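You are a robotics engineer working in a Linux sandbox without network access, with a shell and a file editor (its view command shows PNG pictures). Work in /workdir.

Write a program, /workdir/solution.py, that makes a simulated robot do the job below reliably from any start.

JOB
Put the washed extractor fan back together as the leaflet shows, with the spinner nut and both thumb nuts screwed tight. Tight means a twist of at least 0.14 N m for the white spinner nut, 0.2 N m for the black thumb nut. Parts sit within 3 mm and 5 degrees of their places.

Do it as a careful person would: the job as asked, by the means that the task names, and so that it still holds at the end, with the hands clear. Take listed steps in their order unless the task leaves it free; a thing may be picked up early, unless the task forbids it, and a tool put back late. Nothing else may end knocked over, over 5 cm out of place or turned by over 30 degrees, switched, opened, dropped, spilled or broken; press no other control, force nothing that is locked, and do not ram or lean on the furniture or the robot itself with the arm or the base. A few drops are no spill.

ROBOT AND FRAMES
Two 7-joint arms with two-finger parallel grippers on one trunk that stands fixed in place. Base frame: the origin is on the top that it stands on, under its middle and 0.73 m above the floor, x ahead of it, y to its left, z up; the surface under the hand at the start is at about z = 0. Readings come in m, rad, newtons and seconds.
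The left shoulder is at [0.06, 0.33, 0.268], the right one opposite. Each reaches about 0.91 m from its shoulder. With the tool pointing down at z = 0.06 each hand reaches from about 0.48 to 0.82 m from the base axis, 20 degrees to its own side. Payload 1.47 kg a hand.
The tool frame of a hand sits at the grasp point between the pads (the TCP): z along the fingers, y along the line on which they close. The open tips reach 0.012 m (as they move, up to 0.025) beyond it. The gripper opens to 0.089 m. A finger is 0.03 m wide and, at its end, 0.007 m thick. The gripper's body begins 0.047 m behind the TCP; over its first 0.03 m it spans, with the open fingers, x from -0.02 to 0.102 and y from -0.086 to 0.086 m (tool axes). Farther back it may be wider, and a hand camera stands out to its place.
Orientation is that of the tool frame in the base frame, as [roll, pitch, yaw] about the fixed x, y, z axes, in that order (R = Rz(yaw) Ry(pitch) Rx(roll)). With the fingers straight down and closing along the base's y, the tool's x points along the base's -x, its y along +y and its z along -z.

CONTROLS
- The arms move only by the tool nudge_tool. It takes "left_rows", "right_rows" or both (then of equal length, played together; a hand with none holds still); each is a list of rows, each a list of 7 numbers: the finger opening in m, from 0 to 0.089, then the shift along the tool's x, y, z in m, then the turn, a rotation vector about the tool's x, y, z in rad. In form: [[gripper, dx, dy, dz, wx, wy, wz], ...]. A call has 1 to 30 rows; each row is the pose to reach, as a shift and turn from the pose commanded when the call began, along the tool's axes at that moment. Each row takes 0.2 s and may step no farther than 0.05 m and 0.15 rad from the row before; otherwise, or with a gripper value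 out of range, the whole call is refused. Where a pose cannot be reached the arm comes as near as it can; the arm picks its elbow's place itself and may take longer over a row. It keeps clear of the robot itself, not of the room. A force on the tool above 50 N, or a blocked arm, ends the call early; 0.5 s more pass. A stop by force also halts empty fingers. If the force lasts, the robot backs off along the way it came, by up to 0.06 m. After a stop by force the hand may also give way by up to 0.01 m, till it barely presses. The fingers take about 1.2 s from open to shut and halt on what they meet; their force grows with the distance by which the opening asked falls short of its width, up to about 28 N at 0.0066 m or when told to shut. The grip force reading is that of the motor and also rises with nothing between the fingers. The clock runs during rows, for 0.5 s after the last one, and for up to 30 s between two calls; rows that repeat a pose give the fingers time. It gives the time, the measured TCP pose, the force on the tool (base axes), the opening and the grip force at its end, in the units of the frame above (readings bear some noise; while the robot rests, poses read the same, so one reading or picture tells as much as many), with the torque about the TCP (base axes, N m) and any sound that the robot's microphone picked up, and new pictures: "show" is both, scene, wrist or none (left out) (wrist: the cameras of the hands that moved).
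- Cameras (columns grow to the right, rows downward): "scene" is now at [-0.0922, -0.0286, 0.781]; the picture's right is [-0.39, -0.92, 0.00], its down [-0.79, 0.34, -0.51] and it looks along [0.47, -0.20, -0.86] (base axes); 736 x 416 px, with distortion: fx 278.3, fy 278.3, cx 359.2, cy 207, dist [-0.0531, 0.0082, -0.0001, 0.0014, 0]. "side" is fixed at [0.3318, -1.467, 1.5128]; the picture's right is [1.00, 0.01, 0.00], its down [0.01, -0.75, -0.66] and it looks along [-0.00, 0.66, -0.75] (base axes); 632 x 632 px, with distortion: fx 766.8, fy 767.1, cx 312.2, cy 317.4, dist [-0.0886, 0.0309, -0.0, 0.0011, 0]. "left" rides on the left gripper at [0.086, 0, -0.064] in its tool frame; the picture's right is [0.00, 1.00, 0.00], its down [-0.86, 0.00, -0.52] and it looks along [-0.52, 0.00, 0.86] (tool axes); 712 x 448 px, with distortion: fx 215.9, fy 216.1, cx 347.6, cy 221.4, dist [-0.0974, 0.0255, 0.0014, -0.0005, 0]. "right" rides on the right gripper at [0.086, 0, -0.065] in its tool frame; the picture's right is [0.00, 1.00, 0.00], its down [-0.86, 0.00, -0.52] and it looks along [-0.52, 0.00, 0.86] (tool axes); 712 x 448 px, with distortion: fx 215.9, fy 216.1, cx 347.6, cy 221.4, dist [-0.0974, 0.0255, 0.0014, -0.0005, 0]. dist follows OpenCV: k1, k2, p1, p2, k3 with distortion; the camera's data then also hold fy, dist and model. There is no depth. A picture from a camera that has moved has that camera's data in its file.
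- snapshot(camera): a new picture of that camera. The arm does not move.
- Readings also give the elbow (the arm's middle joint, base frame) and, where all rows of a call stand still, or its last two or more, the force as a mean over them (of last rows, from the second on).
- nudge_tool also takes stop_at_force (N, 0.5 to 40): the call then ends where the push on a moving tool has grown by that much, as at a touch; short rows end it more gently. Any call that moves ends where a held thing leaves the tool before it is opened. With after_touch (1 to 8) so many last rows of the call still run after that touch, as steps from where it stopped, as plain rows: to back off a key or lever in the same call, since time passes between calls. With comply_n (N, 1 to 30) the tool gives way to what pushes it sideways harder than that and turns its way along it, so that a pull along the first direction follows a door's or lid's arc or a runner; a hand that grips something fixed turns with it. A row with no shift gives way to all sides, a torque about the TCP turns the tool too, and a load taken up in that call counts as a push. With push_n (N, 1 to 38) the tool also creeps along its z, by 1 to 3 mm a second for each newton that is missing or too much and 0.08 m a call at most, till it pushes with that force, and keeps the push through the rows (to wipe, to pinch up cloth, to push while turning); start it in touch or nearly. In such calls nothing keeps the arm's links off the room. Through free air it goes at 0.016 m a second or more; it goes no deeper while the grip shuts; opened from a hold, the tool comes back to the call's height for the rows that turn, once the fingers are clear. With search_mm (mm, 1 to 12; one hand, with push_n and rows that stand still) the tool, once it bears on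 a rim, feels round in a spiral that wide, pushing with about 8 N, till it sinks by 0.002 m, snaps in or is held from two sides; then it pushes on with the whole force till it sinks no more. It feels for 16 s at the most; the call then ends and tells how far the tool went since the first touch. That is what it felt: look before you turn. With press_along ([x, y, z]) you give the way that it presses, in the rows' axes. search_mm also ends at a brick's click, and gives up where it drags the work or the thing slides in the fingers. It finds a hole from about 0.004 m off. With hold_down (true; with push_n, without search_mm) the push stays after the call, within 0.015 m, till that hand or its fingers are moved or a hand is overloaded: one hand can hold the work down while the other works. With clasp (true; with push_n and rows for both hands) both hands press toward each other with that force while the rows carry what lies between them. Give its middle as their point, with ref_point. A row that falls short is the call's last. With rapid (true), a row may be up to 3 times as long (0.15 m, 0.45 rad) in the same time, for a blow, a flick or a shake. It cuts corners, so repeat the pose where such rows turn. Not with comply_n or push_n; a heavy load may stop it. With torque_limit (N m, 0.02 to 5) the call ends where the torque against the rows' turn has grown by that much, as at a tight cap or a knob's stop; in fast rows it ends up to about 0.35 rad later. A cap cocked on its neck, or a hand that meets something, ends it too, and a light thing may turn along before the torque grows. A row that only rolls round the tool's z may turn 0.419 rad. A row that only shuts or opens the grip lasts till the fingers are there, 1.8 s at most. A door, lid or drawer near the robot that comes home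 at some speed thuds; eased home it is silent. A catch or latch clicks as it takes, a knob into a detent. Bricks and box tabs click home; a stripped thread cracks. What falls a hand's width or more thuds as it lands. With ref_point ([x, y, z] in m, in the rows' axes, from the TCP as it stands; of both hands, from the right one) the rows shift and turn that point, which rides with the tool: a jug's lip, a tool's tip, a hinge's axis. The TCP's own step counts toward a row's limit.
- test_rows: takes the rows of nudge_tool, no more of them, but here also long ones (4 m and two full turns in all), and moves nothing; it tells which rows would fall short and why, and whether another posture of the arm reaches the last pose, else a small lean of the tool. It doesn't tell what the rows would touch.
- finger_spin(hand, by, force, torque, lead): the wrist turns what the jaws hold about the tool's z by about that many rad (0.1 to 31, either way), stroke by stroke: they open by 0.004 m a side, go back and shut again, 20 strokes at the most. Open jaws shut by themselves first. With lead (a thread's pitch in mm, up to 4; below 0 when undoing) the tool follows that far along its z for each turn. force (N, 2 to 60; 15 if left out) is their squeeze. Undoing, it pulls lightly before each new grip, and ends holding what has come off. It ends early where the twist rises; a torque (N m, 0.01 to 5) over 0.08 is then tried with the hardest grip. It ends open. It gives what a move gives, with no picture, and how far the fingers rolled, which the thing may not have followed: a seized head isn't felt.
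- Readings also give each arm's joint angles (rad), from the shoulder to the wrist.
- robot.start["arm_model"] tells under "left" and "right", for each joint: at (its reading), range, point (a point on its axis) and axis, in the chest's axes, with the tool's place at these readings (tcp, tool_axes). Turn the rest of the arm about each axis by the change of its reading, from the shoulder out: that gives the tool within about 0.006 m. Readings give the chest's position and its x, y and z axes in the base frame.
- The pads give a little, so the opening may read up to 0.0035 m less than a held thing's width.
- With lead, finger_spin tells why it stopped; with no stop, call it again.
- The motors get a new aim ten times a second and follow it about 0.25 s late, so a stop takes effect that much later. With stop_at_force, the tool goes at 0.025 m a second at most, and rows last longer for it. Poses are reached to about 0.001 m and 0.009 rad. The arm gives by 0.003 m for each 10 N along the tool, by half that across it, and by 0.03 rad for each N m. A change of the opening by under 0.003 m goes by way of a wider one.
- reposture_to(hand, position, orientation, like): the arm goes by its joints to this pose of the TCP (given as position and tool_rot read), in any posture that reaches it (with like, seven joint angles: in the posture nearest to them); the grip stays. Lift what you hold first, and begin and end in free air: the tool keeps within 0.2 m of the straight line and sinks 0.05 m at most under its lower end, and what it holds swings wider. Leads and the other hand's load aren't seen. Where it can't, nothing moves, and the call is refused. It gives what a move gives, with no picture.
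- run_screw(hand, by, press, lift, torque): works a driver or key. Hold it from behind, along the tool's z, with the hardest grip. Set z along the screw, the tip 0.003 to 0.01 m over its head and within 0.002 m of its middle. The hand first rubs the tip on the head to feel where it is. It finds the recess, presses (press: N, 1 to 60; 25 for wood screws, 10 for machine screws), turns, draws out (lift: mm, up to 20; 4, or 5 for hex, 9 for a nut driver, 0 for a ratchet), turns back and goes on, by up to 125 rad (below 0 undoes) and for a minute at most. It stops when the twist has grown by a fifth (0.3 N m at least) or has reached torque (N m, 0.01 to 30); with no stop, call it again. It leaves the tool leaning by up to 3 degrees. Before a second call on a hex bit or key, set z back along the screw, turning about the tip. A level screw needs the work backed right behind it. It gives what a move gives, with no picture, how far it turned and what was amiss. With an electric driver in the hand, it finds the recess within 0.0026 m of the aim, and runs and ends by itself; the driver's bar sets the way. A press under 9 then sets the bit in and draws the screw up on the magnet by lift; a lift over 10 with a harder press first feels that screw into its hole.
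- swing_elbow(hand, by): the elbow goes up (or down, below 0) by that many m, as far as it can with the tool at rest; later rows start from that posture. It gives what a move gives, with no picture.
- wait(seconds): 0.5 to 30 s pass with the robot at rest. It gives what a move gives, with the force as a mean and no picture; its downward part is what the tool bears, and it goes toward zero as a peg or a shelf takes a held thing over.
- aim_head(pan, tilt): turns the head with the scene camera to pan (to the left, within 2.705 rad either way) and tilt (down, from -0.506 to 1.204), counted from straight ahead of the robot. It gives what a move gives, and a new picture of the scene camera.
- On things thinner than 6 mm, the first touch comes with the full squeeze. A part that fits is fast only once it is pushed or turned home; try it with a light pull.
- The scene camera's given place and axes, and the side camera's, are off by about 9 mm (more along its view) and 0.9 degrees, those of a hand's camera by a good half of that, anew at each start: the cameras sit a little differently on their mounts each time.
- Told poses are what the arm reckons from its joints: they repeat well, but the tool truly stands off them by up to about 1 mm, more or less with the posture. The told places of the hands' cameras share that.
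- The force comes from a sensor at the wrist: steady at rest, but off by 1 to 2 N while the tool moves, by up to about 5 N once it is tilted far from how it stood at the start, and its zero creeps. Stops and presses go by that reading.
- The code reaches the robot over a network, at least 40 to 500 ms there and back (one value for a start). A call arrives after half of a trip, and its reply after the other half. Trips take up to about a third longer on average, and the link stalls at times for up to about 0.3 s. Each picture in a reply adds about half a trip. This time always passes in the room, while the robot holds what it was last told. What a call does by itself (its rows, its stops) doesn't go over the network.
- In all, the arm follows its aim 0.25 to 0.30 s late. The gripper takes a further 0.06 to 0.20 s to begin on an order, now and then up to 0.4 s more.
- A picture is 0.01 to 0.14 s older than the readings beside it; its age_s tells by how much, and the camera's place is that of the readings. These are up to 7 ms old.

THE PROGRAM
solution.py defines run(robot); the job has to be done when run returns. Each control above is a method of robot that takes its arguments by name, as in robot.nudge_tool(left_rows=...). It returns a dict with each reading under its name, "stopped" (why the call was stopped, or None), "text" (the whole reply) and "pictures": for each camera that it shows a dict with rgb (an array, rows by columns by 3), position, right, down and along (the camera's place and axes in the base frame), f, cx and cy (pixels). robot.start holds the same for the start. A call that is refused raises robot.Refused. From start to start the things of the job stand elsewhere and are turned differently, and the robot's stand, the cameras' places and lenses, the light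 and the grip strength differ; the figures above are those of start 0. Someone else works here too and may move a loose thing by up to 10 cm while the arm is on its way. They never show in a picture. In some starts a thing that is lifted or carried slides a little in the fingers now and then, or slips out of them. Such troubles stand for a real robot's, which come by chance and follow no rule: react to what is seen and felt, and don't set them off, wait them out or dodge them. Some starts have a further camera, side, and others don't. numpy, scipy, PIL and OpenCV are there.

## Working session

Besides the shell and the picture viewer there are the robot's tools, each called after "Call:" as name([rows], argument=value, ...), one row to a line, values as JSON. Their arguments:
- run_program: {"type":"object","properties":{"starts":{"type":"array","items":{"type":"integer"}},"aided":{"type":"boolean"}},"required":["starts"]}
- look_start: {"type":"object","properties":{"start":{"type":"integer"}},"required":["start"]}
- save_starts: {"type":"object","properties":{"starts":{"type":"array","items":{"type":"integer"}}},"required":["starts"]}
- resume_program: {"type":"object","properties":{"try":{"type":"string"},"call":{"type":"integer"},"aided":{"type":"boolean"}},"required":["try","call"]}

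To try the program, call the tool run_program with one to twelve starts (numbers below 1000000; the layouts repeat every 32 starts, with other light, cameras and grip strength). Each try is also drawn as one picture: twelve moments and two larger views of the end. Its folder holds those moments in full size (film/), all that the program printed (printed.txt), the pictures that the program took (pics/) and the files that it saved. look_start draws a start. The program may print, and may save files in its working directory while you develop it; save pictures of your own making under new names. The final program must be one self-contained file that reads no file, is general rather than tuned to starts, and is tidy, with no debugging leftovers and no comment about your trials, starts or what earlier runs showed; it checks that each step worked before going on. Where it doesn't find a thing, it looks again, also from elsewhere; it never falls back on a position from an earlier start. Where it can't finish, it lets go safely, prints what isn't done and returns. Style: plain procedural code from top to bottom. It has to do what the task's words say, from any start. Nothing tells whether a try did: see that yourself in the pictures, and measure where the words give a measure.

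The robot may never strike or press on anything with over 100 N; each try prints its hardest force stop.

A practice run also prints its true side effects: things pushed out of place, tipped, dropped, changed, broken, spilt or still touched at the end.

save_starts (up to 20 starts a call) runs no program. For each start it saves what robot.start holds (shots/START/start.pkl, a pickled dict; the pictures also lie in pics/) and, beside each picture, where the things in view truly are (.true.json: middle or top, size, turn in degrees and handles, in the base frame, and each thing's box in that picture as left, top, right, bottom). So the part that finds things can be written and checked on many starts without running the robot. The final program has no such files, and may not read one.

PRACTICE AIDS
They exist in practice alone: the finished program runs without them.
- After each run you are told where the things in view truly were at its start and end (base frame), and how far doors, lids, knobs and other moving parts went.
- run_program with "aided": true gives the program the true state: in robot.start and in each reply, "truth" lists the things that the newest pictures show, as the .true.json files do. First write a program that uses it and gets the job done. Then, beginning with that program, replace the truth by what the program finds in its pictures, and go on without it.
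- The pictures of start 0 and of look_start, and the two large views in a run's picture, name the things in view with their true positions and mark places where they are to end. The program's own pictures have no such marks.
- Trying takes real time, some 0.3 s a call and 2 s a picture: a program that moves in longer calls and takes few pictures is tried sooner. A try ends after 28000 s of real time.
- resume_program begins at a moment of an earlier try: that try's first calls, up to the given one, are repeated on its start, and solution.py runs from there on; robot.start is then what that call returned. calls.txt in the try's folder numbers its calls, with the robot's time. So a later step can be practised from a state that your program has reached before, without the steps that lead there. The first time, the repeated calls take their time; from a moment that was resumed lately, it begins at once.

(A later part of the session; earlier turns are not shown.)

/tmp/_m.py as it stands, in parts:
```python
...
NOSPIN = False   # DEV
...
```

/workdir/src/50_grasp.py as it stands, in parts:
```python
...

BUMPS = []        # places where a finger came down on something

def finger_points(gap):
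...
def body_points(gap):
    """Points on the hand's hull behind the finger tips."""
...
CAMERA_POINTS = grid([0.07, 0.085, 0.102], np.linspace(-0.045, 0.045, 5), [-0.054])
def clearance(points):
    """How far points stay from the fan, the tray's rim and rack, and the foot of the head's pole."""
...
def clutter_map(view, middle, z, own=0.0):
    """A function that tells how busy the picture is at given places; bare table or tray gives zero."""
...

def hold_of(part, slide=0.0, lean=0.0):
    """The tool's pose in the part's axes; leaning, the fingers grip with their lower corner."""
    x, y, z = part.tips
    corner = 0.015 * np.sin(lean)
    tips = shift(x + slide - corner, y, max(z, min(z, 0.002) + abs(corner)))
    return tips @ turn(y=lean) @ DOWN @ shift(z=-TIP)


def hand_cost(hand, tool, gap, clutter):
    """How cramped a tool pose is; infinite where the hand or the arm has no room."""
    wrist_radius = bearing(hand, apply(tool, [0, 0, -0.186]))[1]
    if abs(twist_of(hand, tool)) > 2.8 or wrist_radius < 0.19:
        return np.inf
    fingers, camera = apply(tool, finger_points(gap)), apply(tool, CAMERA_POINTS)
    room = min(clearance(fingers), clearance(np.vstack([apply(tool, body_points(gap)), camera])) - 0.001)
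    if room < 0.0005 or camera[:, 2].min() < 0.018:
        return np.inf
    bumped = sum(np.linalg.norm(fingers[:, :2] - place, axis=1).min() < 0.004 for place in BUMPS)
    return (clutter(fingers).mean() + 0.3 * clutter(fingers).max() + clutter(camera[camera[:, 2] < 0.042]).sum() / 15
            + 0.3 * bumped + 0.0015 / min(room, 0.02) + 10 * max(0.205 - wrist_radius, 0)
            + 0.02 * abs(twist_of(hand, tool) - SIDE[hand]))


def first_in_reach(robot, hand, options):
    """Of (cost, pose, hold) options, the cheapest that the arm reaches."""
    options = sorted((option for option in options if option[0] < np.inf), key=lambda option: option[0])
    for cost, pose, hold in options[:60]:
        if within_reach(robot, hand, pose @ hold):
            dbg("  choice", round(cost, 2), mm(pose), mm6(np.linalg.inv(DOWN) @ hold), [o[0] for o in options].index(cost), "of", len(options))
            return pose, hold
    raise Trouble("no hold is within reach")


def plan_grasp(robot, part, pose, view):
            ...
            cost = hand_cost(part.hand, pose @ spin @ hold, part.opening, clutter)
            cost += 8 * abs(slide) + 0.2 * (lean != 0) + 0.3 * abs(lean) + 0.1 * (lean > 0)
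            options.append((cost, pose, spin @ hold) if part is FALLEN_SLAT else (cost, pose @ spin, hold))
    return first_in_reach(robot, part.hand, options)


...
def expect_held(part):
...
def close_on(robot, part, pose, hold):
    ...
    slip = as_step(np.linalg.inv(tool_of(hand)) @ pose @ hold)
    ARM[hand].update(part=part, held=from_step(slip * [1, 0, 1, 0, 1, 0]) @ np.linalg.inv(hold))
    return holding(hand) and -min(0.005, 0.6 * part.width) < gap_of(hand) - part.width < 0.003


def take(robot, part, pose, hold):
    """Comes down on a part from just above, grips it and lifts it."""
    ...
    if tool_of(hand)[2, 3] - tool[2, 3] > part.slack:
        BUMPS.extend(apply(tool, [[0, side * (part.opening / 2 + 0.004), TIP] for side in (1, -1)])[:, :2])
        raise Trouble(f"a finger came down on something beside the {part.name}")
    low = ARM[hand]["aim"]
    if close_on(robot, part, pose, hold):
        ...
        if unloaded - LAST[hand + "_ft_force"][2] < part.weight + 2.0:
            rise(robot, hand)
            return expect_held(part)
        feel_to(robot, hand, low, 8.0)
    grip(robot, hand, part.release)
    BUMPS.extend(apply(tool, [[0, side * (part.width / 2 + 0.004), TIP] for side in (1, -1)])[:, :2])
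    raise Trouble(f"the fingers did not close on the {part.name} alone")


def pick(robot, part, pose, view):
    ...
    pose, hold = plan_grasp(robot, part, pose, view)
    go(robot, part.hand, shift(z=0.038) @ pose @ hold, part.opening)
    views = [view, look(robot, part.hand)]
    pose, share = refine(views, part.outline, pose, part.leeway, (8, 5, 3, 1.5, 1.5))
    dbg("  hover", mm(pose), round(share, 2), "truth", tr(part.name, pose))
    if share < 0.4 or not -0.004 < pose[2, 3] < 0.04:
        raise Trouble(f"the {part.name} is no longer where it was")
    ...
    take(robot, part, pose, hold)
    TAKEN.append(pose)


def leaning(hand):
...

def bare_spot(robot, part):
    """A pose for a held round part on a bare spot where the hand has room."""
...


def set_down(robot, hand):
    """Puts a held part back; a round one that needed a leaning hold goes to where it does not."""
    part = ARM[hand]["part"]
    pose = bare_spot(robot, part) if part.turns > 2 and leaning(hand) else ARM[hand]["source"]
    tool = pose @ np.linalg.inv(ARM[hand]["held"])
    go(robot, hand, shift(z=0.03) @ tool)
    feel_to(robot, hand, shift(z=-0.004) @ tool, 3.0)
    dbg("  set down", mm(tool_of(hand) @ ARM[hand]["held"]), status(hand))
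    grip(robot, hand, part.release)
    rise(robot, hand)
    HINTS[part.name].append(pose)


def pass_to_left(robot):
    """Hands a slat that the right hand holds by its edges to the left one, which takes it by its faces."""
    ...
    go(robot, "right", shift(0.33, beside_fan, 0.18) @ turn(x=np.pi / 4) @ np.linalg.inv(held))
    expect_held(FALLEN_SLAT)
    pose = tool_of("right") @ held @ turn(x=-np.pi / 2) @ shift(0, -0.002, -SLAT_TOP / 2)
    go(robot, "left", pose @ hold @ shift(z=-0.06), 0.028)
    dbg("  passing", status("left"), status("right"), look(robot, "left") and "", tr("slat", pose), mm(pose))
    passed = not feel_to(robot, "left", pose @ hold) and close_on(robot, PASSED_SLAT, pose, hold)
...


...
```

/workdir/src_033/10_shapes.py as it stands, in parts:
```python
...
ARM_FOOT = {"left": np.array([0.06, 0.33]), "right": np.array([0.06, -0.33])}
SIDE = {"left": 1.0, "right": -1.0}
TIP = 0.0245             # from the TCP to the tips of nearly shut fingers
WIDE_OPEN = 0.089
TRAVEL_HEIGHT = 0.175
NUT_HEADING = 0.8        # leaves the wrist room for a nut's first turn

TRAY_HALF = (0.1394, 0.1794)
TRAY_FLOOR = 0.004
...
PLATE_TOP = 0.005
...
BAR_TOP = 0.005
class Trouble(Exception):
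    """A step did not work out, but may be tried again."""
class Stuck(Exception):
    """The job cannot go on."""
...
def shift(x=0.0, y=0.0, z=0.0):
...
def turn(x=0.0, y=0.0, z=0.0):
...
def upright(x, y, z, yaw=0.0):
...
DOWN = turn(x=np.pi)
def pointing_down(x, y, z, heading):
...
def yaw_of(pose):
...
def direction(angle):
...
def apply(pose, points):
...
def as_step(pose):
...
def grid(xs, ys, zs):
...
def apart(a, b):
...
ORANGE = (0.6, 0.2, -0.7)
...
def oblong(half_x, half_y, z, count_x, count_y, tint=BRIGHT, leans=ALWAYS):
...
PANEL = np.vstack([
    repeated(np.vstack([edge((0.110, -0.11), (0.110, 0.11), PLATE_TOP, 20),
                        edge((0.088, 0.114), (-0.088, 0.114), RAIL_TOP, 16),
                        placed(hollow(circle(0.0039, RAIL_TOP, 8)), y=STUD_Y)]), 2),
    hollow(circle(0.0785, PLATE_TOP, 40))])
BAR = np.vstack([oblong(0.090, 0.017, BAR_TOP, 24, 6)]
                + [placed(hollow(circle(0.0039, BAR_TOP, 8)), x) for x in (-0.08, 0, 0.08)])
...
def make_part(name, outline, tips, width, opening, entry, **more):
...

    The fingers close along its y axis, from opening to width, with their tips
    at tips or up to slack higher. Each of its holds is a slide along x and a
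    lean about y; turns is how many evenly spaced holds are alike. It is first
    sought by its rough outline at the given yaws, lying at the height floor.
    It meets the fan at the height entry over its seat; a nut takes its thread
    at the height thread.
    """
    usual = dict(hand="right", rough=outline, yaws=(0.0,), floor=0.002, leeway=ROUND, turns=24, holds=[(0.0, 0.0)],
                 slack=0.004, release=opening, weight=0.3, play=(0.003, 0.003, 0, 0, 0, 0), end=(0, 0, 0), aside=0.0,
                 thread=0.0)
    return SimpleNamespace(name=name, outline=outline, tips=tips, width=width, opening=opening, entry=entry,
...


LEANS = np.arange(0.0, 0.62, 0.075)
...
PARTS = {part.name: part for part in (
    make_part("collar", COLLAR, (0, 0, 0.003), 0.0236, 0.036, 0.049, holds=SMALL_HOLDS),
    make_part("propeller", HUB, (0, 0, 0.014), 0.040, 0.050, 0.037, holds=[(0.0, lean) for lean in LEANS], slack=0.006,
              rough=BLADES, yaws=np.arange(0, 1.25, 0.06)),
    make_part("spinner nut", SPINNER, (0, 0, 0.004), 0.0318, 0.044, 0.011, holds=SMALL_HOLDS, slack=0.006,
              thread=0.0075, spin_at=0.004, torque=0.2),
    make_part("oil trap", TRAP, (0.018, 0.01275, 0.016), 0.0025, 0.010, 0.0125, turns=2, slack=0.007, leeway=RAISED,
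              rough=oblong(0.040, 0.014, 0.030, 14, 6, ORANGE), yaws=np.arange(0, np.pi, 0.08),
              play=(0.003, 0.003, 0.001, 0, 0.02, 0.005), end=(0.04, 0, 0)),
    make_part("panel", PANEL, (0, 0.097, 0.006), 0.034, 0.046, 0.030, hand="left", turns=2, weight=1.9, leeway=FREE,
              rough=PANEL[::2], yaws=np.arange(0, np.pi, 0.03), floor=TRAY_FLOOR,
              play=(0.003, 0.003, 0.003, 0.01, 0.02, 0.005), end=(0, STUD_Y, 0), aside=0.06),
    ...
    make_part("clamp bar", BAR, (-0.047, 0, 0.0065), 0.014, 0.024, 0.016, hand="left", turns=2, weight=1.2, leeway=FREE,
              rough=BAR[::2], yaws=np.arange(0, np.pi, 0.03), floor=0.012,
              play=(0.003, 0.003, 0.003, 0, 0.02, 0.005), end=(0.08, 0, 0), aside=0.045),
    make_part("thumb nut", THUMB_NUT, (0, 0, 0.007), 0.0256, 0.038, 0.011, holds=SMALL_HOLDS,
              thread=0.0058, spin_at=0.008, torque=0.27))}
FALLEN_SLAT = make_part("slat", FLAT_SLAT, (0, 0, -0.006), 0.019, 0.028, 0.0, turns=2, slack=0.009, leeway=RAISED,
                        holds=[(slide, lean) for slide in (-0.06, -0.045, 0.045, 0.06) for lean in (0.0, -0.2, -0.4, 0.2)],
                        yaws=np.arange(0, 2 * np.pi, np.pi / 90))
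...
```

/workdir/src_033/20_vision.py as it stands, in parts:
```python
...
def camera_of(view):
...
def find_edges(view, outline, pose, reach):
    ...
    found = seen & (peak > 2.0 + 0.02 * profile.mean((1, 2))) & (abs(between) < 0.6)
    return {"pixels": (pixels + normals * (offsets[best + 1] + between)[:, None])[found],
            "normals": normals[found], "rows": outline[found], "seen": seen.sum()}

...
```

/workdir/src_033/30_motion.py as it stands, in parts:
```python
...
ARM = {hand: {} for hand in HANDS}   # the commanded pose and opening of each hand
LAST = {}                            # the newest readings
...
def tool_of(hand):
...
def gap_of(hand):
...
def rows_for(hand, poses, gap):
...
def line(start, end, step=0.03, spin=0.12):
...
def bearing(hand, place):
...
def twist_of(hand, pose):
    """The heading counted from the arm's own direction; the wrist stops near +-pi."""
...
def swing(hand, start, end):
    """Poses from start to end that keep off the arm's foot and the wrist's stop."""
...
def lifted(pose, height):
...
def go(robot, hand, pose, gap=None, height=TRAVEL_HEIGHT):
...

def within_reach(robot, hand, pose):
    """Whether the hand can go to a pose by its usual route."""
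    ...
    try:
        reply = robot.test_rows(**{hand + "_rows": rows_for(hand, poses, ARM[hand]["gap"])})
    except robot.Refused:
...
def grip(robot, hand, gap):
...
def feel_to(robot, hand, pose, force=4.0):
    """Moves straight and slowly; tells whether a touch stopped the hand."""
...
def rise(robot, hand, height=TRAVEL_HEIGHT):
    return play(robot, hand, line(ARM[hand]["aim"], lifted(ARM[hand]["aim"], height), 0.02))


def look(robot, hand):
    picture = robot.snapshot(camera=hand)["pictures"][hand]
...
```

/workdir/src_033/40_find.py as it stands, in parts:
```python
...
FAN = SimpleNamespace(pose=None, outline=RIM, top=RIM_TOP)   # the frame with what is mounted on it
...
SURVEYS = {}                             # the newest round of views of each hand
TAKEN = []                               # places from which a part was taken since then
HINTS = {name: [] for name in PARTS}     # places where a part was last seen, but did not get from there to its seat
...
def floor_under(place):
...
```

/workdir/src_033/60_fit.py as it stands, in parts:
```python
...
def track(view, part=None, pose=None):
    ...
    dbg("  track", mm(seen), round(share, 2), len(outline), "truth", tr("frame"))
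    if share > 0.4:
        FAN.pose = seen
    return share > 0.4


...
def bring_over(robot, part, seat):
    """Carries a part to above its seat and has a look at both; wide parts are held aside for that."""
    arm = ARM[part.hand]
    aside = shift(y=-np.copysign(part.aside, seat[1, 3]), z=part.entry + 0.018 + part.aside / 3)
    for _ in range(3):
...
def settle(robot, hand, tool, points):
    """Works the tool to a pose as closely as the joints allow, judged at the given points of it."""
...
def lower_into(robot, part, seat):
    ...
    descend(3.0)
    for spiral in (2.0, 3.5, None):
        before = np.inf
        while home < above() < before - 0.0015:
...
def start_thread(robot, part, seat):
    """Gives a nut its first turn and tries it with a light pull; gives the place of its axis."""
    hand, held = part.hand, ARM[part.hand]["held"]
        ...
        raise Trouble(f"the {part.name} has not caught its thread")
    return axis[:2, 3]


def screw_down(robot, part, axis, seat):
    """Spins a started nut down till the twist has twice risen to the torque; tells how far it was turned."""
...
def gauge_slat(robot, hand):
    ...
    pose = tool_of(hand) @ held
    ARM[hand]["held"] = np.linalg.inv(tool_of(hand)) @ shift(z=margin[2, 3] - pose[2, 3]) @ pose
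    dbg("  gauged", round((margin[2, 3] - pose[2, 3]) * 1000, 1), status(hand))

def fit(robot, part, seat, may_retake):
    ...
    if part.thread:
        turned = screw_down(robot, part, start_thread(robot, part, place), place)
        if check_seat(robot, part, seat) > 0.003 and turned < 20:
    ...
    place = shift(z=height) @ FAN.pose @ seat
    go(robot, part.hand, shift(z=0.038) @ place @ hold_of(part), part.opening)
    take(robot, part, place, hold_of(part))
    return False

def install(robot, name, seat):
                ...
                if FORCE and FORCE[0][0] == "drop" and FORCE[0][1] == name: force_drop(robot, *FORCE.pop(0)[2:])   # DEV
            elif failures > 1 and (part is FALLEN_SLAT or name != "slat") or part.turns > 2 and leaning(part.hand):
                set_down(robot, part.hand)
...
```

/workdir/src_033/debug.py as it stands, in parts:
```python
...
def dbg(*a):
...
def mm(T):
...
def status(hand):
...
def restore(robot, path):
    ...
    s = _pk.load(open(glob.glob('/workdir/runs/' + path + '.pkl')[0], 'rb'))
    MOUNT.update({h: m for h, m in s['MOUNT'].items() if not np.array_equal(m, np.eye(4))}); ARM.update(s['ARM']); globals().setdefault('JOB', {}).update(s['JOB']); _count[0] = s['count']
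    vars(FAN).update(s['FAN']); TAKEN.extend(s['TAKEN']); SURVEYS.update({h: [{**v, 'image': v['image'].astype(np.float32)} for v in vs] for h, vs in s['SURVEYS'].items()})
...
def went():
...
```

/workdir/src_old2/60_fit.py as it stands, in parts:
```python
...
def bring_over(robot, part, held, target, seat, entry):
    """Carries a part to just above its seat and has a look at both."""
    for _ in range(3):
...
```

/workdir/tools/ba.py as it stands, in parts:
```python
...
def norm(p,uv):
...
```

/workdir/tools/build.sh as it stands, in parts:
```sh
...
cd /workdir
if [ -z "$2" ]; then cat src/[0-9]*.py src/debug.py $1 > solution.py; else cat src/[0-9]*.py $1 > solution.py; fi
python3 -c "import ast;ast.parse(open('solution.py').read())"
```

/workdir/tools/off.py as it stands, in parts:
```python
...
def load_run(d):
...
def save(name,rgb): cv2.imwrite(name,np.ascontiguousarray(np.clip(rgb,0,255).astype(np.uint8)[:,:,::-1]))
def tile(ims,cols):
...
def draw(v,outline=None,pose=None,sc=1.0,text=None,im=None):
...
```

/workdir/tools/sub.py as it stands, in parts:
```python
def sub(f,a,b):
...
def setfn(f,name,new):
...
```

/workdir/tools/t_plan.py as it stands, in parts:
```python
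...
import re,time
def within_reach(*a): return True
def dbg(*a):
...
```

```bash
cd /workdir && cat > /tmp/t.py <<'EOF'
exec(open('/workdir/tools/off.py').read())
V=load_run('033_start78'); ims=[]
part=PARTS['oil trap']
for i,(x,y,z,yaw) in ((43,(196,-202,75,90)),(44,(196,-219,74.5,90)),(47,(195,-203,75,90))):
    v=V[i]; pose=upright(x/1000,y/1000,z/1000,np.radians(yaw))
    im=draw(v,part.outline,pose,2.0,i)[200:800,400:1000]; ims.append(im)
    ims.append(draw(v,sc=2.0)[200:800,400:1000])
save('v/a.png',tile(ims[0::2]+ims[1::2],3))
EOF
python3 /tmp/t.py; grep -h "shut" runs/0{28,33}_start*/log.txt | awk '/gap (3[6-9]|4[01])\./' | cut -c1-120 | sed 's/M\[[^]]*\]//'
```

```text
[130 c68 v24]   shut [ 338.5 -109.3   43.1   15. ] F[-0.5 -0.7  3.5]  gap 38.8 grip 27.1 stop None
[150 c80 v27]   shut [ 336.4 -110.2   43.1  -25. ] F[ 1.1 -0.4  3.2]  gap 37.2 grip 27.1 stop None
[105 c60 v18]   shut [ 264.1 -414.9   43.1  -30.2] F[ 0.8 -0.5  2.6]  gap 38.5 grip 27.8 stop None
[254 c137 v55]   shut [ 308.1 -437.7   42.9 -156.2] F[0.2 0.4 1.6]  gap 37.7 grip 28.0 stop None
[113 c67 v20]   shut [ 312.2 -165.9   42.9  -30. ] F[0.6 0.5 1. ]  gap 38.4 grip 24.7 stop None
[132 c71 v20]   shut [ 263.9 -416.    42.8  -89.8] F[-0.4 -0.8  0.3]  gap 40.0 grip 27.0 stop None
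[94 c54 v18]   shut [ 262.4 -416.4   43.  -165. ] F[ 0.5 -0.1  0.1]  gap 38.4 grip 26.7 stop None
[126 c73 v22]   shut [ 312.4 -414.7   42.8 -165. ] F[0.  0.  0.4]  gap 38.3 grip 26.2 stop None
[134 c66 v21]   shut [ 390.7 -157.4   42.4  -89.8] F[ 0.1 -0.1  0.4]  gap 40.0 grip 27.9 stop None
[92 c56 v18]   shut [ 262.1 -415.4   43.2  -75.2] F[-0.3  0.   0.1]  gap 38.5 grip 27.2 stop None
[108 c67 v21]   shut [ 260.6 -416.8   42.7  -24.6] F[-1.   0.4  3.3]  gap 37.6 grip 26.9 stop None
[166 c90 v28]   shut [ 315.3 -162.7   42.7  -30. ] F[ 0.4  0.2 -0.2]  gap 38.4 grip 26.2 stop None
[137 c67 v20]   shut [ 262.6 -416.7   42.8  -74.9] F[ 0.5 -0.6  1.5]  gap 38.8 grip 28.0 stop None
[202 c125 v35]   shut [ 253.6 -203.    42.9  -24.8] F[ 0.3 -0.1  1. ]  gap 39.2 grip 22.6 stop None
[100 c58 v18]   shut [ 315.2 -165.9   43.   -15. ] F[-0.2 -1.1  3.3]  gap 38.4 grip 26.8 stop None
[102 c65 v20]   shut [ 261.5 -415.7   42.9  -60. ] F[ 0.4 -0.2  0.2]  gap 38.3 grip 27.1 stop None
[126 c79 v22]   shut [ 264.3 -416.3   43.   -89.9] F[-1.1 -0.2  3.9]  gap 40.0 grip 26.8 stop None
[152 c74 v20]   shut [ 265.2 -414.    43.   -59.9] F[ 0.4  0.1 -0.9]  gap 38.4 grip 25.0 stop stopped i
[118 c66 v18]   shut [ 315.1 -414.9   42.8  -90. ] F[ 0.  -0.3  0.1]  gap 40.0 grip 27.2 stop None
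[133 c100 v34]   shut [ 264.2 -414.1   43.1  -60.1] F[-1.   0.1  3.4]  gap 38.3 grip 27.3 stop None
[149 c111 v37]   shut [ 265.3 -413.6   43.2 -158. ] F[-0.3 -0.8  3.7]  gap 38.3 grip 27.1 stop None
[94 c57 v18]   shut [ 263.4 -416.4   42.9  -89.9] F[-0.4 -0.3 -0.2]  gap 40.0 grip 27.3 stop None
[87 c55 v18]   shut [ 263.1 -416.    42.9  -90.2] F[0.1 0.1 0.2]  gap 40.0 grip 21.2 stop None
[123 c65 v20]   shut [ 263.3 -114.5   42.4  -15. ] F[0.5 0.3 0.5]  gap 38.5 grip 27.4 stop None
[96 c58 v18]   shut [ 280.7 -210.5   42.9    2. ] F[-0.4 -0.3  0.1]  gap 40.0 grip 27.4 stop None
[133 c63 v20]   shut [ 313.4 -164.    43.   -60. ] F[-0.8 -0.1  2.9]  gap 38.4 grip 26.9 stop None
[100 c56 v18]   shut [ 252.5 -202.6   42.5  -24.7] F[-0.2 -0.1  0.5]  gap 39.2 grip 27.7 stop None
```

View /workdir/v/a.png

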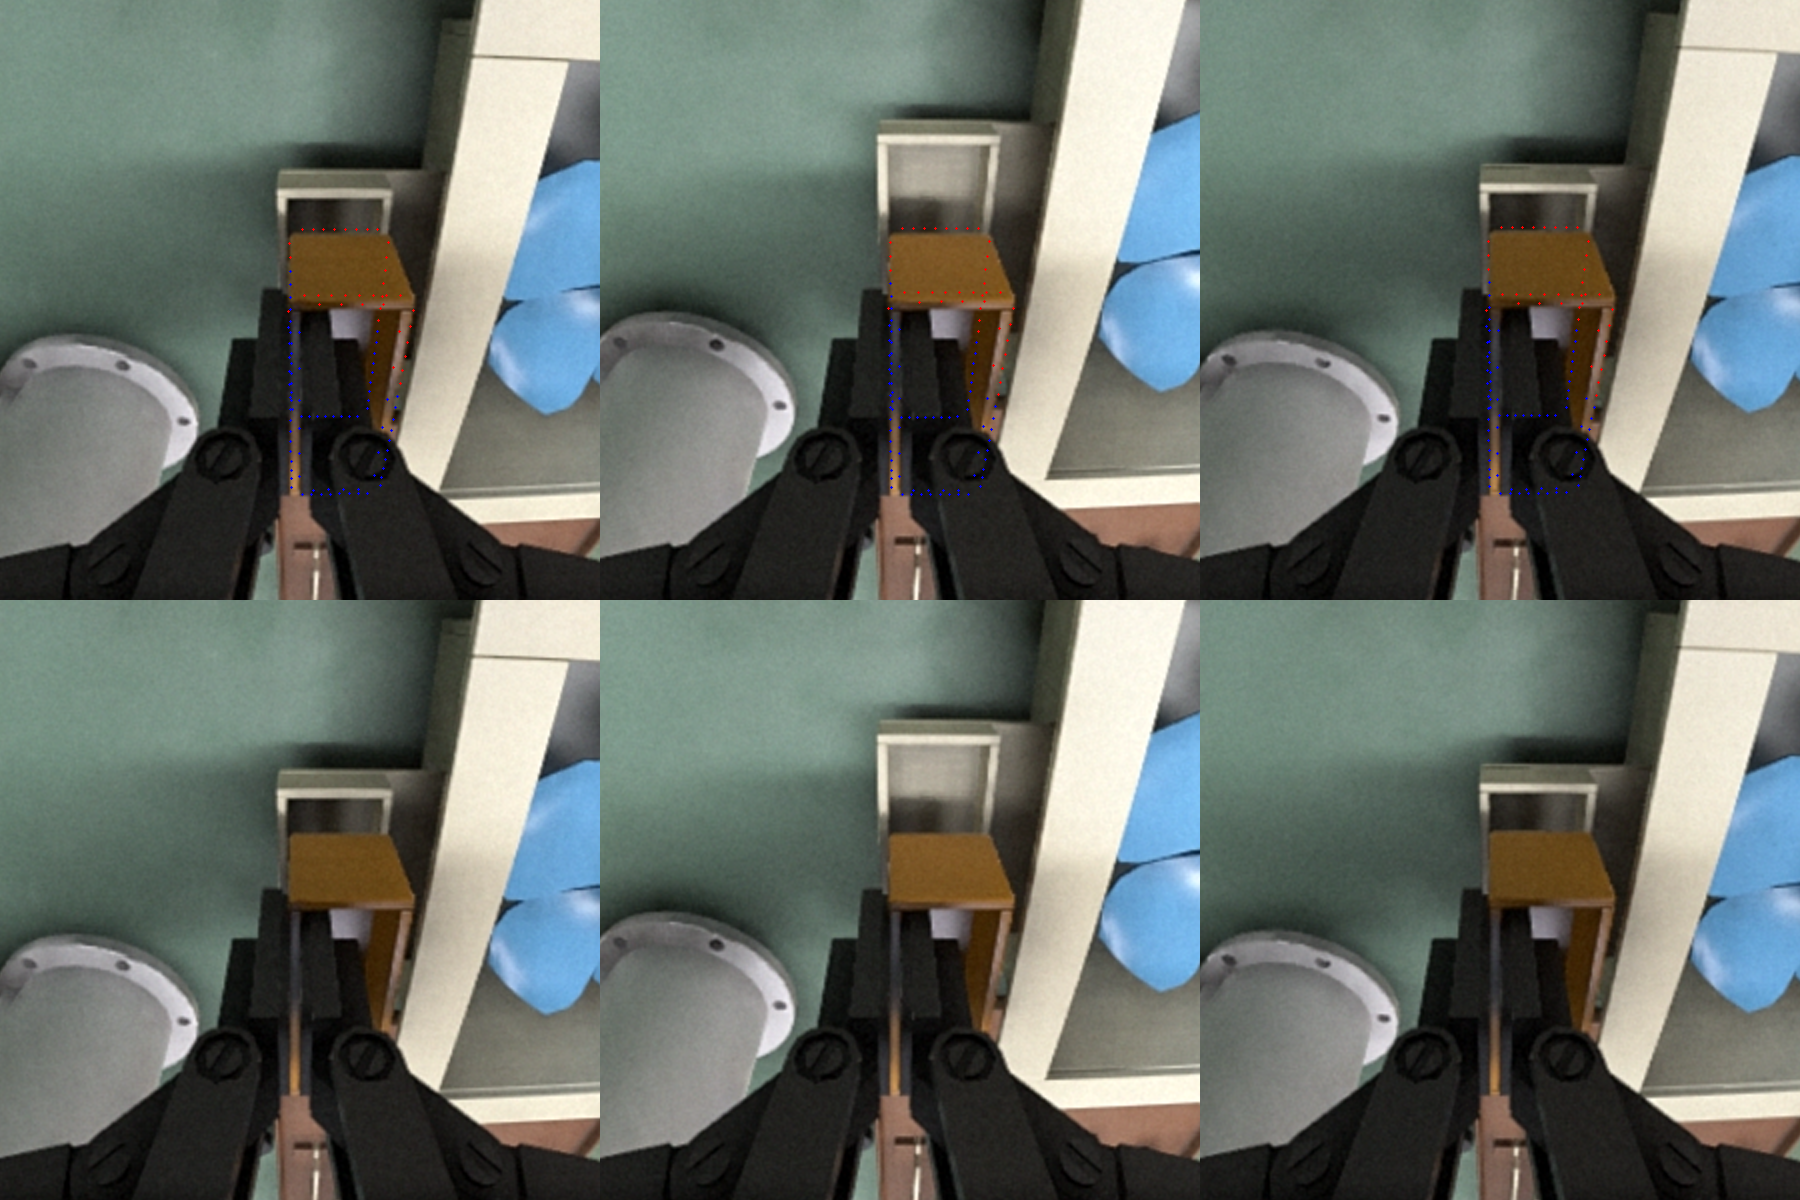

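```bash
cd /workdir && python3 - <<'EOF'
exec(open('/workdir/tools/sub.py').read())
# --- parts
sub('10_shapes.py', '''SIDE = {"left": 1.0, "right": -1.0}
''', '''SIDE = {"left": 1.0, "right": -1.0}
SHOULDER_HEIGHT = 0.268
''')
sub('10_shapes.py', '''NUT_HEADING = 0.8        # leaves the wrist room for a nut's first turn
''', '''NUT_HEADING = 0.8        # leaves the wrist room for a nut's first turn
STROKE = 2.86            # how far the wrist turns a nut at one grip
''')
sub('10_shapes.py', '''    at tips or up to slack higher. Each of its holds is a slide along x and a
    lean about y; turns is how many evenly spaced holds are alike. It is first
    sought by its rough outline at the given yaws, lying at the height floor.
    It meets the fan at the height entry over its seat; a nut takes its thread
    at the height thread.
''', '''    at tips or up to slack higher, clear of its ledge. Each of its holds is a
    slide along x and a lean about y, the first being the usual one; turns is
    how many evenly spaced holds are alike. It is first sought by its rough
    outline at the given yaws, lying at the height floor. It is looked at aside
    of its seat and meets the fan at the height entry over it; a nut takes its
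    thread at the height thread.
''')
sub('10_shapes.py', '''                 thread=0.0)''', '''                 ledge=0.0, thread=0.0)''')
sub('10_shapes.py', '''HUB, (0, 0, 0.014), 0.040, 0.050, 0.037, holds=[(0.0, lean) for lean in LEANS], slack=0.006,
''', '''HUB, (0, 0, 0.016), 0.040, 0.050, 0.037, holds=[(0.0, lean) for lean in LEANS], ledge=0.014,
''')
sub('10_shapes.py', '''              rough=oblong(0.040, 0.014, 0.030, 14, 6, ORANGE), yaws=np.arange(0, np.pi, 0.08),
              play=(0.003, 0.003, 0.001, 0, 0.02, 0.005), end=(0.04, 0, 0)),
''', '''              holds=[(0.0, 0.2), (0.0, 0.35), (0.0, 0.0)],   # leaning gives the elbow room at the pocket
              rough=oblong(0.040, 0.014, 0.030, 14, 6, ORANGE), yaws=np.arange(0, np.pi, 0.08),
              play=(0.003, 0.003, 0.001, 0, 0.02, 0.005), end=(0.04, 0, 0), aside=-0.02),
''')
sub('10_shapes.py', '''              rough=PANEL[::2], yaws''', '''              holds=[(0.0, 0.0), (0.0, 0.2), (0.02, 0.3)], ledge=PLATE_TOP,
              rough=PANEL[::2], yaws''')
sub('10_shapes.py', '''              rough=BAR[::2], yaws''', '''              holds=[(0.0, 0.0), (0.0, 0.2), (0.0, 0.35), (0.094, 0.0), (0.094, 0.2)], ledge=BAR_TOP,
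              rough=BAR[::2], yaws''')
sub('10_shapes.py', 'spin_at=0.008', 'spin_at=0.009')
# --- vision
sub('20_vision.py', '''    return {"pixels": (pixels''', '''    inside = profile[np.arange(len(best)), np.maximum(best - 1, 0)]
    found &= (outline[:, 5:8] != ORANGE).any(1) | (inside @ ORANGE > 0.45 * inside.mean(1))
    return {"pixels": (pixels''')
# --- motion
setfn('30_motion.py', 'route', '''
def way_up(hand, pose, height, step=0.03):
    """Poses from a pose straight up to a height; close to the arm's foot they bow out along the heading."""
    climb = height - pose[2, 3]
    if climb < 0.003:
        return []
    out = 1.2 * max(0.125 - bearing(hand, pose[:3, 3])[1], 0) * direction(yaw_of(pose))
    return [shift(*out * np.clip((z - 0.012) / 0.03, 0, 1), z) @ pose
            for z in np.linspace(0, climb, int(climb / step) + 2)[1:]]


def route(hand, start, end, height=TRAVEL_HEIGHT):
    """Up to the given height, across, and down again."""
    up, down = ([pose] + way_up(hand, pose, height) for pose in (start, end))
    return up[1:] + swing(hand, up[-1], down[-1]) + down[-2::-1]
''')
sub('30_motion.py', '''line(ARM[hand]["aim"], lifted(ARM[hand]["aim"], height), 0.02))''', '''way_up(hand, ARM[hand]["aim"], height, 0.02))''')
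sub('30_motion.py', '''def within_reach(robot, hand, pose):''', '''def within_reach(robot, hand, pose, gap):''')
sub('30_motion.py', '''rows_for(hand, poses, ARM[hand]["gap"])})''', '''rows_for(hand, poses, gap)})''')
sub('30_motion.py', '''def look(robot, hand):''', '''def roll(robot, hand, angle, **options):
    """Rolls the tool by up to a stroke about its own axis; tells why it stopped, or None."""
    angles = np.linspace(0, angle, int(abs(angle) / 0.41) + 2)[1:]
    return play(robot, hand, [ARM[hand]["aim"] @ turn(z=one) for one in angles], **options)


def look(robot, hand):''')
# --- grasp
sub('50_grasp.py', '''BUMPS = []        # places where a finger came down on something''', '''FAILED = []   # tool poses at which a grasp went wrong''')
setfn('50_grasp.py', 'hold_of', '''
def hold_of(part, slide=0.0, lean=0.0):
    """The tool's pose in the part's axes; leaning, the fingers grip with their lower corner."""
    x, y, z = part.tips
    corner = 0.015 * np.sin(lean)
    tips = shift(x + slide - corner, y, max(z, min(z, part.ledge + 0.002) + abs(corner)))
    return tips @ turn(y=lean) @ DOWN @ shift(z=-TIP)


def elbow_room(hand, tool):
    """How much nearer the wrist could come to the shoulder before the elbow is folded up."""
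    x, y, z = apply(np.linalg.inv(tool), [*ARM_FOOT[hand], SHOULDER_HEIGHT])
    return np.hypot(max(np.hypot(x, y) - 0.076, 0), z + 0.247) - 0.135
''')
setfn('50_grasp.py', 'hand_cost', '''
def hand_cost(hand, tool, gap, clutter):
    """How cramped a tool pose is; infinite where the hand or the arm has no room."""
    elbow = min(elbow_room(hand, tool), elbow_room(hand, shift(z=0.038) @ tool))
    if abs(twist_of(hand, tool)) > 2.8 or elbow < 0.001:
        return np.inf
    fingers, camera = apply(tool, finger_points(gap)), apply(tool, CAMERA_POINTS)
    room = min(clearance(fingers), clearance(np.vstack([apply(tool, body_points(gap)), camera])) - 0.001)
    if room < 0.0005 or camera[:, 2].min() < 0.018:
        return np.inf
    failed = sum(np.exp(-np.linalg.norm(as_step(np.linalg.inv(other) @ tool) * [50, 50, 50, 3, 3, 3])) for other in FAILED)
    return (clutter(fingers).mean() + 0.3 * clutter(fingers).max() + clutter(camera[camera[:, 2] < 0.042]).sum() / 15
            + failed + 0.0015 / min(room, 0.02) + 15 * max(0.012 - elbow, 0)
            + 0.02 * abs(twist_of(hand, tool) - SIDE[hand]))
''')
sub('50_grasp.py', '''def first_in_reach(robot, hand, options):''', '''def first_in_reach(robot, part, options):''')
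sub('50_grasp.py', '''within_reach(robot, hand, pose @ hold):''', '''within_reach(robot, part.hand, pose @ hold, part.opening):''')
sub('50_grasp.py', '''            cost += 8 * abs(slide) + 0.2 * (lean != 0) + 0.3 * abs(lean) + 0.1 * (lean > 0)
''', '''            odd = lean - part.holds[0][1]
            cost += 8 * abs(slide) + 0.2 * (odd != 0) + 0.3 * abs(odd) + 0.1 * (odd > 0)
''')
sub('50_grasp.py', '''    return first_in_reach(robot, part.hand, options)
''', '''    return first_in_reach(robot, part, options)
''')
sub('50_grasp.py', '''    ARM[hand].update(part=part, held=''', '''    ARM[hand].update(part=part, gauged=False, held=''')
sub('50_grasp.py', '''        BUMPS.extend(apply(tool, [[0, side * (part.opening / 2 + 0.004), TIP] for side in (1, -1)])[:, :2])
        raise Trouble(f"a finger came down on something beside the {part.name}")
''', '''        raise Trouble(f"the fingers did not get down beside the {part.name}")
''')
sub('50_grasp.py', '''            rise(robot, hand)
            return expect_held(part)
''', '''            rise(robot, hand)
            return
''')
sub('50_grasp.py', '''    BUMPS.extend(apply(tool, [[0, side * (part.width / 2 + 0.004), TIP] for side in (1, -1)])[:, :2])
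''', '')
sub('50_grasp.py', '''    go(robot, part.hand, shift(z=0.038) @ pose @ hold, part.opening)
''', '''    FAILED.append(pose @ hold)
    go(robot, part.hand, shift(z=0.038) @ pose @ hold, part.opening)
''')
sub('50_grasp.py', '''    if share < 0.4 or not -0.004''', '''    if share < (0.3 if part is FALLEN_SLAT else 0.4) or not -0.004''')
sub('50_grasp.py', '''    TAKEN.append(pose)
''', '''    FAILED.clear()
    expect_held(part)
    TAKEN.append(pose)
''')
setfn('50_grasp.py', 'leaning', '''
def badly_held(part):
    """Whether a round part is held leaning, or a slat that was taken by its edges has snapped round."""
    if part is FALLEN_SLAT:
        return gap_of(part.hand) < 0.012
    return part.turns > 2 and ARM[part.hand]["held"][2, 2] > -0.998
''')
setfn('50_grasp.py', 'bare_spot', '''
def bare_spot(robot, part, hold):
    """A pose for a held part on a bare spot where the hand has room."""
    hand = part.hand
    angle, _ = bearing(hand, tool_of(hand)[:3, 3])
    spans = np.outer(np.maximum(abs(part.rough[:, :2]).max(0) + 0.01, 0.036), np.linspace(-1, 1, 11))
    options = []
    for view in SURVEYS[hand]:
        middle = camera_of(view)[:2, 3]
        clutter = clutter_map(view, middle, 0.004)
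        for place in middle + grid(np.arange(-0.14, 0.15, 0.02), np.arange(-0.14, 0.15, 0.02), [0])[:, :2]:
            azimuth, radius = bearing(hand, place)
            if not 0.23 < radius < 0.45 or place[0] < 0.05:
                continue
            for yaw in (azimuth, azimuth + 1.2, azimuth - 1.2):
                pose = upright(*place, floor_under(place), yaw)
                around = apply(pose, grid(*spans, [0.0]))
                if clearance(around) > 0.008:
                    options.append((3 * clutter(around).mean() + 0.05 * abs(azimuth - angle)
                                    + hand_cost(hand, pose @ hold, part.opening, clutter), pose, hold))
    return first_in_reach(robot, part, options)[0]
''')
setfn('50_grasp.py', 'set_down', '''
def set_down(robot, hand):
    """Puts a held part back; a badly held one goes to a bare spot, a slat aslant so that it comes to lie flat."""
    part = ARM[hand]["part"]
    hold = turn(x=0.45 * (part is FALLEN_SLAT and badly_held(part))) @ np.linalg.inv(ARM[hand]["held"])
    pose = bare_spot(robot, part, hold) if badly_held(part) else ARM[hand]["source"]
    go(robot, hand, shift(z=0.03) @ pose @ hold)
    feel_to(robot, hand, shift(z=-0.004) @ pose @ hold, 3.0)
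    dbg("  set down", mm(tool_of(hand) @ ARM[hand]["held"]), status(hand))
    grip(robot, hand, min(part.release, gap_of(hand) + 0.01))
    play(robot, hand, [ARM[hand]["aim"] @ shift(z=-0.004 * k) for k in range(1, 4)])
    rise(robot, hand)
    HINTS[part.name].append(pose)
''')
sub('50_grasp.py', '''    expect_held(FALLEN_SLAT)
''', '''    expect_held(FALLEN_SLAT)
    if badly_held(FALLEN_SLAT):
        raise Trouble("the slat has turned over in the fingers")
''')
# --- fitting
sub('60_fit.py', '''    if share > 0.4:
        FAN.pose = seen
    return share > 0.4
''', '''    there = share > (0.25 if apart(seen, FAN.pose) < 0.002 else 0.4)
    if there:
        FAN.pose = seen
    return there
''')
sub('60_fit.py', '''has a look at both; wide parts are held aside for that."""''', '''has a look at both."""''')
sub('60_fit.py', '''    aside = shift(y=-np.copysign(part.aside, seat[1, 3]), z=part.entry + 0.018 + part.aside / 3)''',
 '''    aside = shift(y=-np.copysign(1, seat[1, 3]) * part.aside, z=part.entry + 0.018 + abs(part.aside) / 3)''')
sub('60_fit.py', '''    for spiral in (2.0, 3.5, None):
''', '''    unsure = part.name == "slat" and not ARM[hand]["gauged"]   # one that has slid down may be home already
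    for spiral in (None,) if unsure else (2.0, 3.5, None):
''')
sub('60_fit.py', '''    ARM[hand]["held"] = np.linalg.inv(tool_of(hand)) @ shift(z=margin[2, 3] - pose[2, 3]) @ pose
''', '''    ARM[hand].update(gauged=True, held=np.linalg.inv(tool_of(hand)) @ shift(z=margin[2, 3] - pose[2, 3]) @ pose)
''')
sub('60_fit.py', '''    return axis[:2, 3]
''', '''    return np.r_[axis[:2, 3], seat[2, 3] + part.spin_at + TIP]
''')
sub('60_fit.py', '''gives the place of its axis."""''', '''gives the TCP's place for spinning it."""''')
setfn('60_fit.py', 'screw_down', '''
def wind_back(robot, part, place, heading):
    """Lets go of a nut and rolls back toward a heading, with the fingers too close for the bar's grips to meet them."""
    hand = part.hand
    grip(robot, hand, part.width + 0.0065)
    way = twist_of(hand, ARM[hand]["aim"]) - twist_of(hand, upright(*place, heading))
    roll(robot, hand, np.clip(way, -STROKE, STROKE))
    settle(robot, hand, pointing_down(*place, yaw_of(ARM[hand]["aim"])), np.zeros((1, 3)))


def screw_down(robot, part, place):
    """Runs a started nut down with a light grip and tightens it till the twist has twice risen to the torque.

    Tells how far it was run down.
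    """
    hand = part.hand
    turned, snug, tight = 0.0, False, 0
    if NOSPIN and part.name == "thumb nut": return 99   # DEV
    for _ in range(40):
        if snug:
            wind_back(robot, part, place, yaw_of(FAN.pose) + 0.5)
            LAST.update(robot.finger_spin(hand=hand, by=1.0, force=15, torque=part.torque, lead=0.01))
            ARM[hand].update(aim=tool_of(hand), gap=gap_of(hand))
            dbg("  spun", status(hand), went())
            snug = "rose to the torque" in str(LAST["stopped"])
            tight = tight + 1 if snug else 0
            if tight == 2:
                return turned
        else:
            wind_back(robot, part, place, bearing(hand, place)[0] + STROKE / 2)
            dbg("  back", status(hand))
            grip(robot, hand, part.width - 0.0035)
            dbg("  grip", status(hand))
            before = twist_of(hand, tool_of(hand))
            stop = roll(robot, hand, min(before + STROKE / 2, STROKE), torque_limit=0.07)
            turned += before - twist_of(hand, tool_of(hand))
            dbg("  stroke", round(turned, 2), status(hand), went()[:150])
            snug = stop is not None or turned > 42
    raise Stuck(f"the {part.name} does not come tight")
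''')
sub('60_fit.py', '''start_thread(robot, part, place), place)''', '''start_thread(robot, part, place))''')
sub('60_fit.py', '''    go(robot, part.hand, shift(z=0.038) @ place @ hold_of(part), part.opening)
    take(robot, part, place, hold_of(part))
''', '''    hold = hold_of(part, *part.holds[0])
    go(robot, part.hand, shift(z=0.038) @ place @ hold, part.opening)
    take(robot, part, place, hold)
''')
sub('60_fit.py', '''(part is FALLEN_SLAT or name != "slat") or part.turns > 2 and leaning(part.hand):''', '''(part is FALLEN_SLAT or name != "slat") or badly_held(part):''')
sub('debug.py', "ARM.update(s['ARM']);", "ARM.update({h: {'gauged': False, **a} for h, a in s['ARM'].items()});")
EOF
grep -n "BUMPS\|leaning(" src/*.py; ls tools/*.py t_*.py 2>/dev/null; sed -i 's/def within_reach(\*a): return True/def within_reach(*a): return True/' tools/t_plan.py; tools/final.sh
for a in "033_start76 collar" "033_start78 spinner.nut" "033_start84 spinner.nut"; do set -- $a; python3 tools/t_plan.py $1 "${2/./ }" 2>&1 | grep -v tray | head -4; done
```

```text
tools/ba.py
tools/cam.py
tools/geo.py
tools/leaf.py
tools/lib0.py
tools/m1.py
tools/m2.py
tools/m3.py
tools/mont.py
tools/off.py
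tools/show.py
tools/sub.py
tools/summ.py
tools/t_check.py
tools/t_inhand.py
tools/t_plan.py
tools/t_slat.py
tools/t_slat2.py
tools/t_tray.py
1342 solution.py
       choice 1.17 [ 115.3 -246.1    2.   120.5] [  5.4   0.  -30.7   0.  -34.4  -0. ] 0 of 8
     t 0.1
       choice 1.04 [ 132.7 -394.9   -3.2  -30. ] [  0.8   0.  -30.7   0.  -30.1  -0. ] 0 of 18
     t 0.1
       choice 0.62 [ 145.6 -148.1    1.7  -15. ] [ -5.2   0.  -29.8   0.  -17.2  -0. ] 0 of 39
     t 0.3
       choice 0.13 [ 387.7 -246.1    8.5  -90. ] [  0.    0.  -28.5   0.    0.    0. ] 0 of 693
     t 0.6
```

```bash
cd /workdir && ls && wc -l src/* && cat tools/full.sh tools/final.sh
```

```text
pics
runs
shots
solution.py
src
src_028
src_033
src_old
src_old2
start0
tools
v
  257 src/10_shapes.py
  215 src/20_vision.py
  174 src/30_motion.py
  153 src/40_find.py
  256 src/50_grasp.py
  281 src/60_fit.py
   71 src/debug.py
   42 src/dev1.py
   15 src/dev2.py
   29 src/devlib.py
   37 src/main_collect.py
   51 src/main_full.py
   23 src/main_picks.py
 1604 total
#!/bin/bash
# full.sh [RUN STEP [UNTIL [FORCE]]]
cd /workdir
if [ -n "$1" ]; then sed "s/^RESUME = None/RESUME = ('$1', $2)/; s/^UNTIL = 99/UNTIL = ${3:-99}/; s/^FORCE = \[\]/FORCE = [$4]/" src/main_full.py > /tmp/_m.py; grep "checkpoint $2\$" runs/$1/log.txt; else cp src/main_full.py /tmp/_m.py; fi
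tools/build.sh /tmp/_m.py
#!/bin/bash
# builds the tidy solution.py
cd /workdir
cat src/[0-9]*.py src/main_full.py | grep -v -E '^\s*dbg\(|# DEV$' > solution.py
python3 -c "import ast;ast.parse(open('solution.py').read())" && grep -n -E 'dbg|_tag|FORCE|NOSPIN|checkpoint|mm6?\(|\btr\(|status\(' solution.py; wc -l solution.py
```

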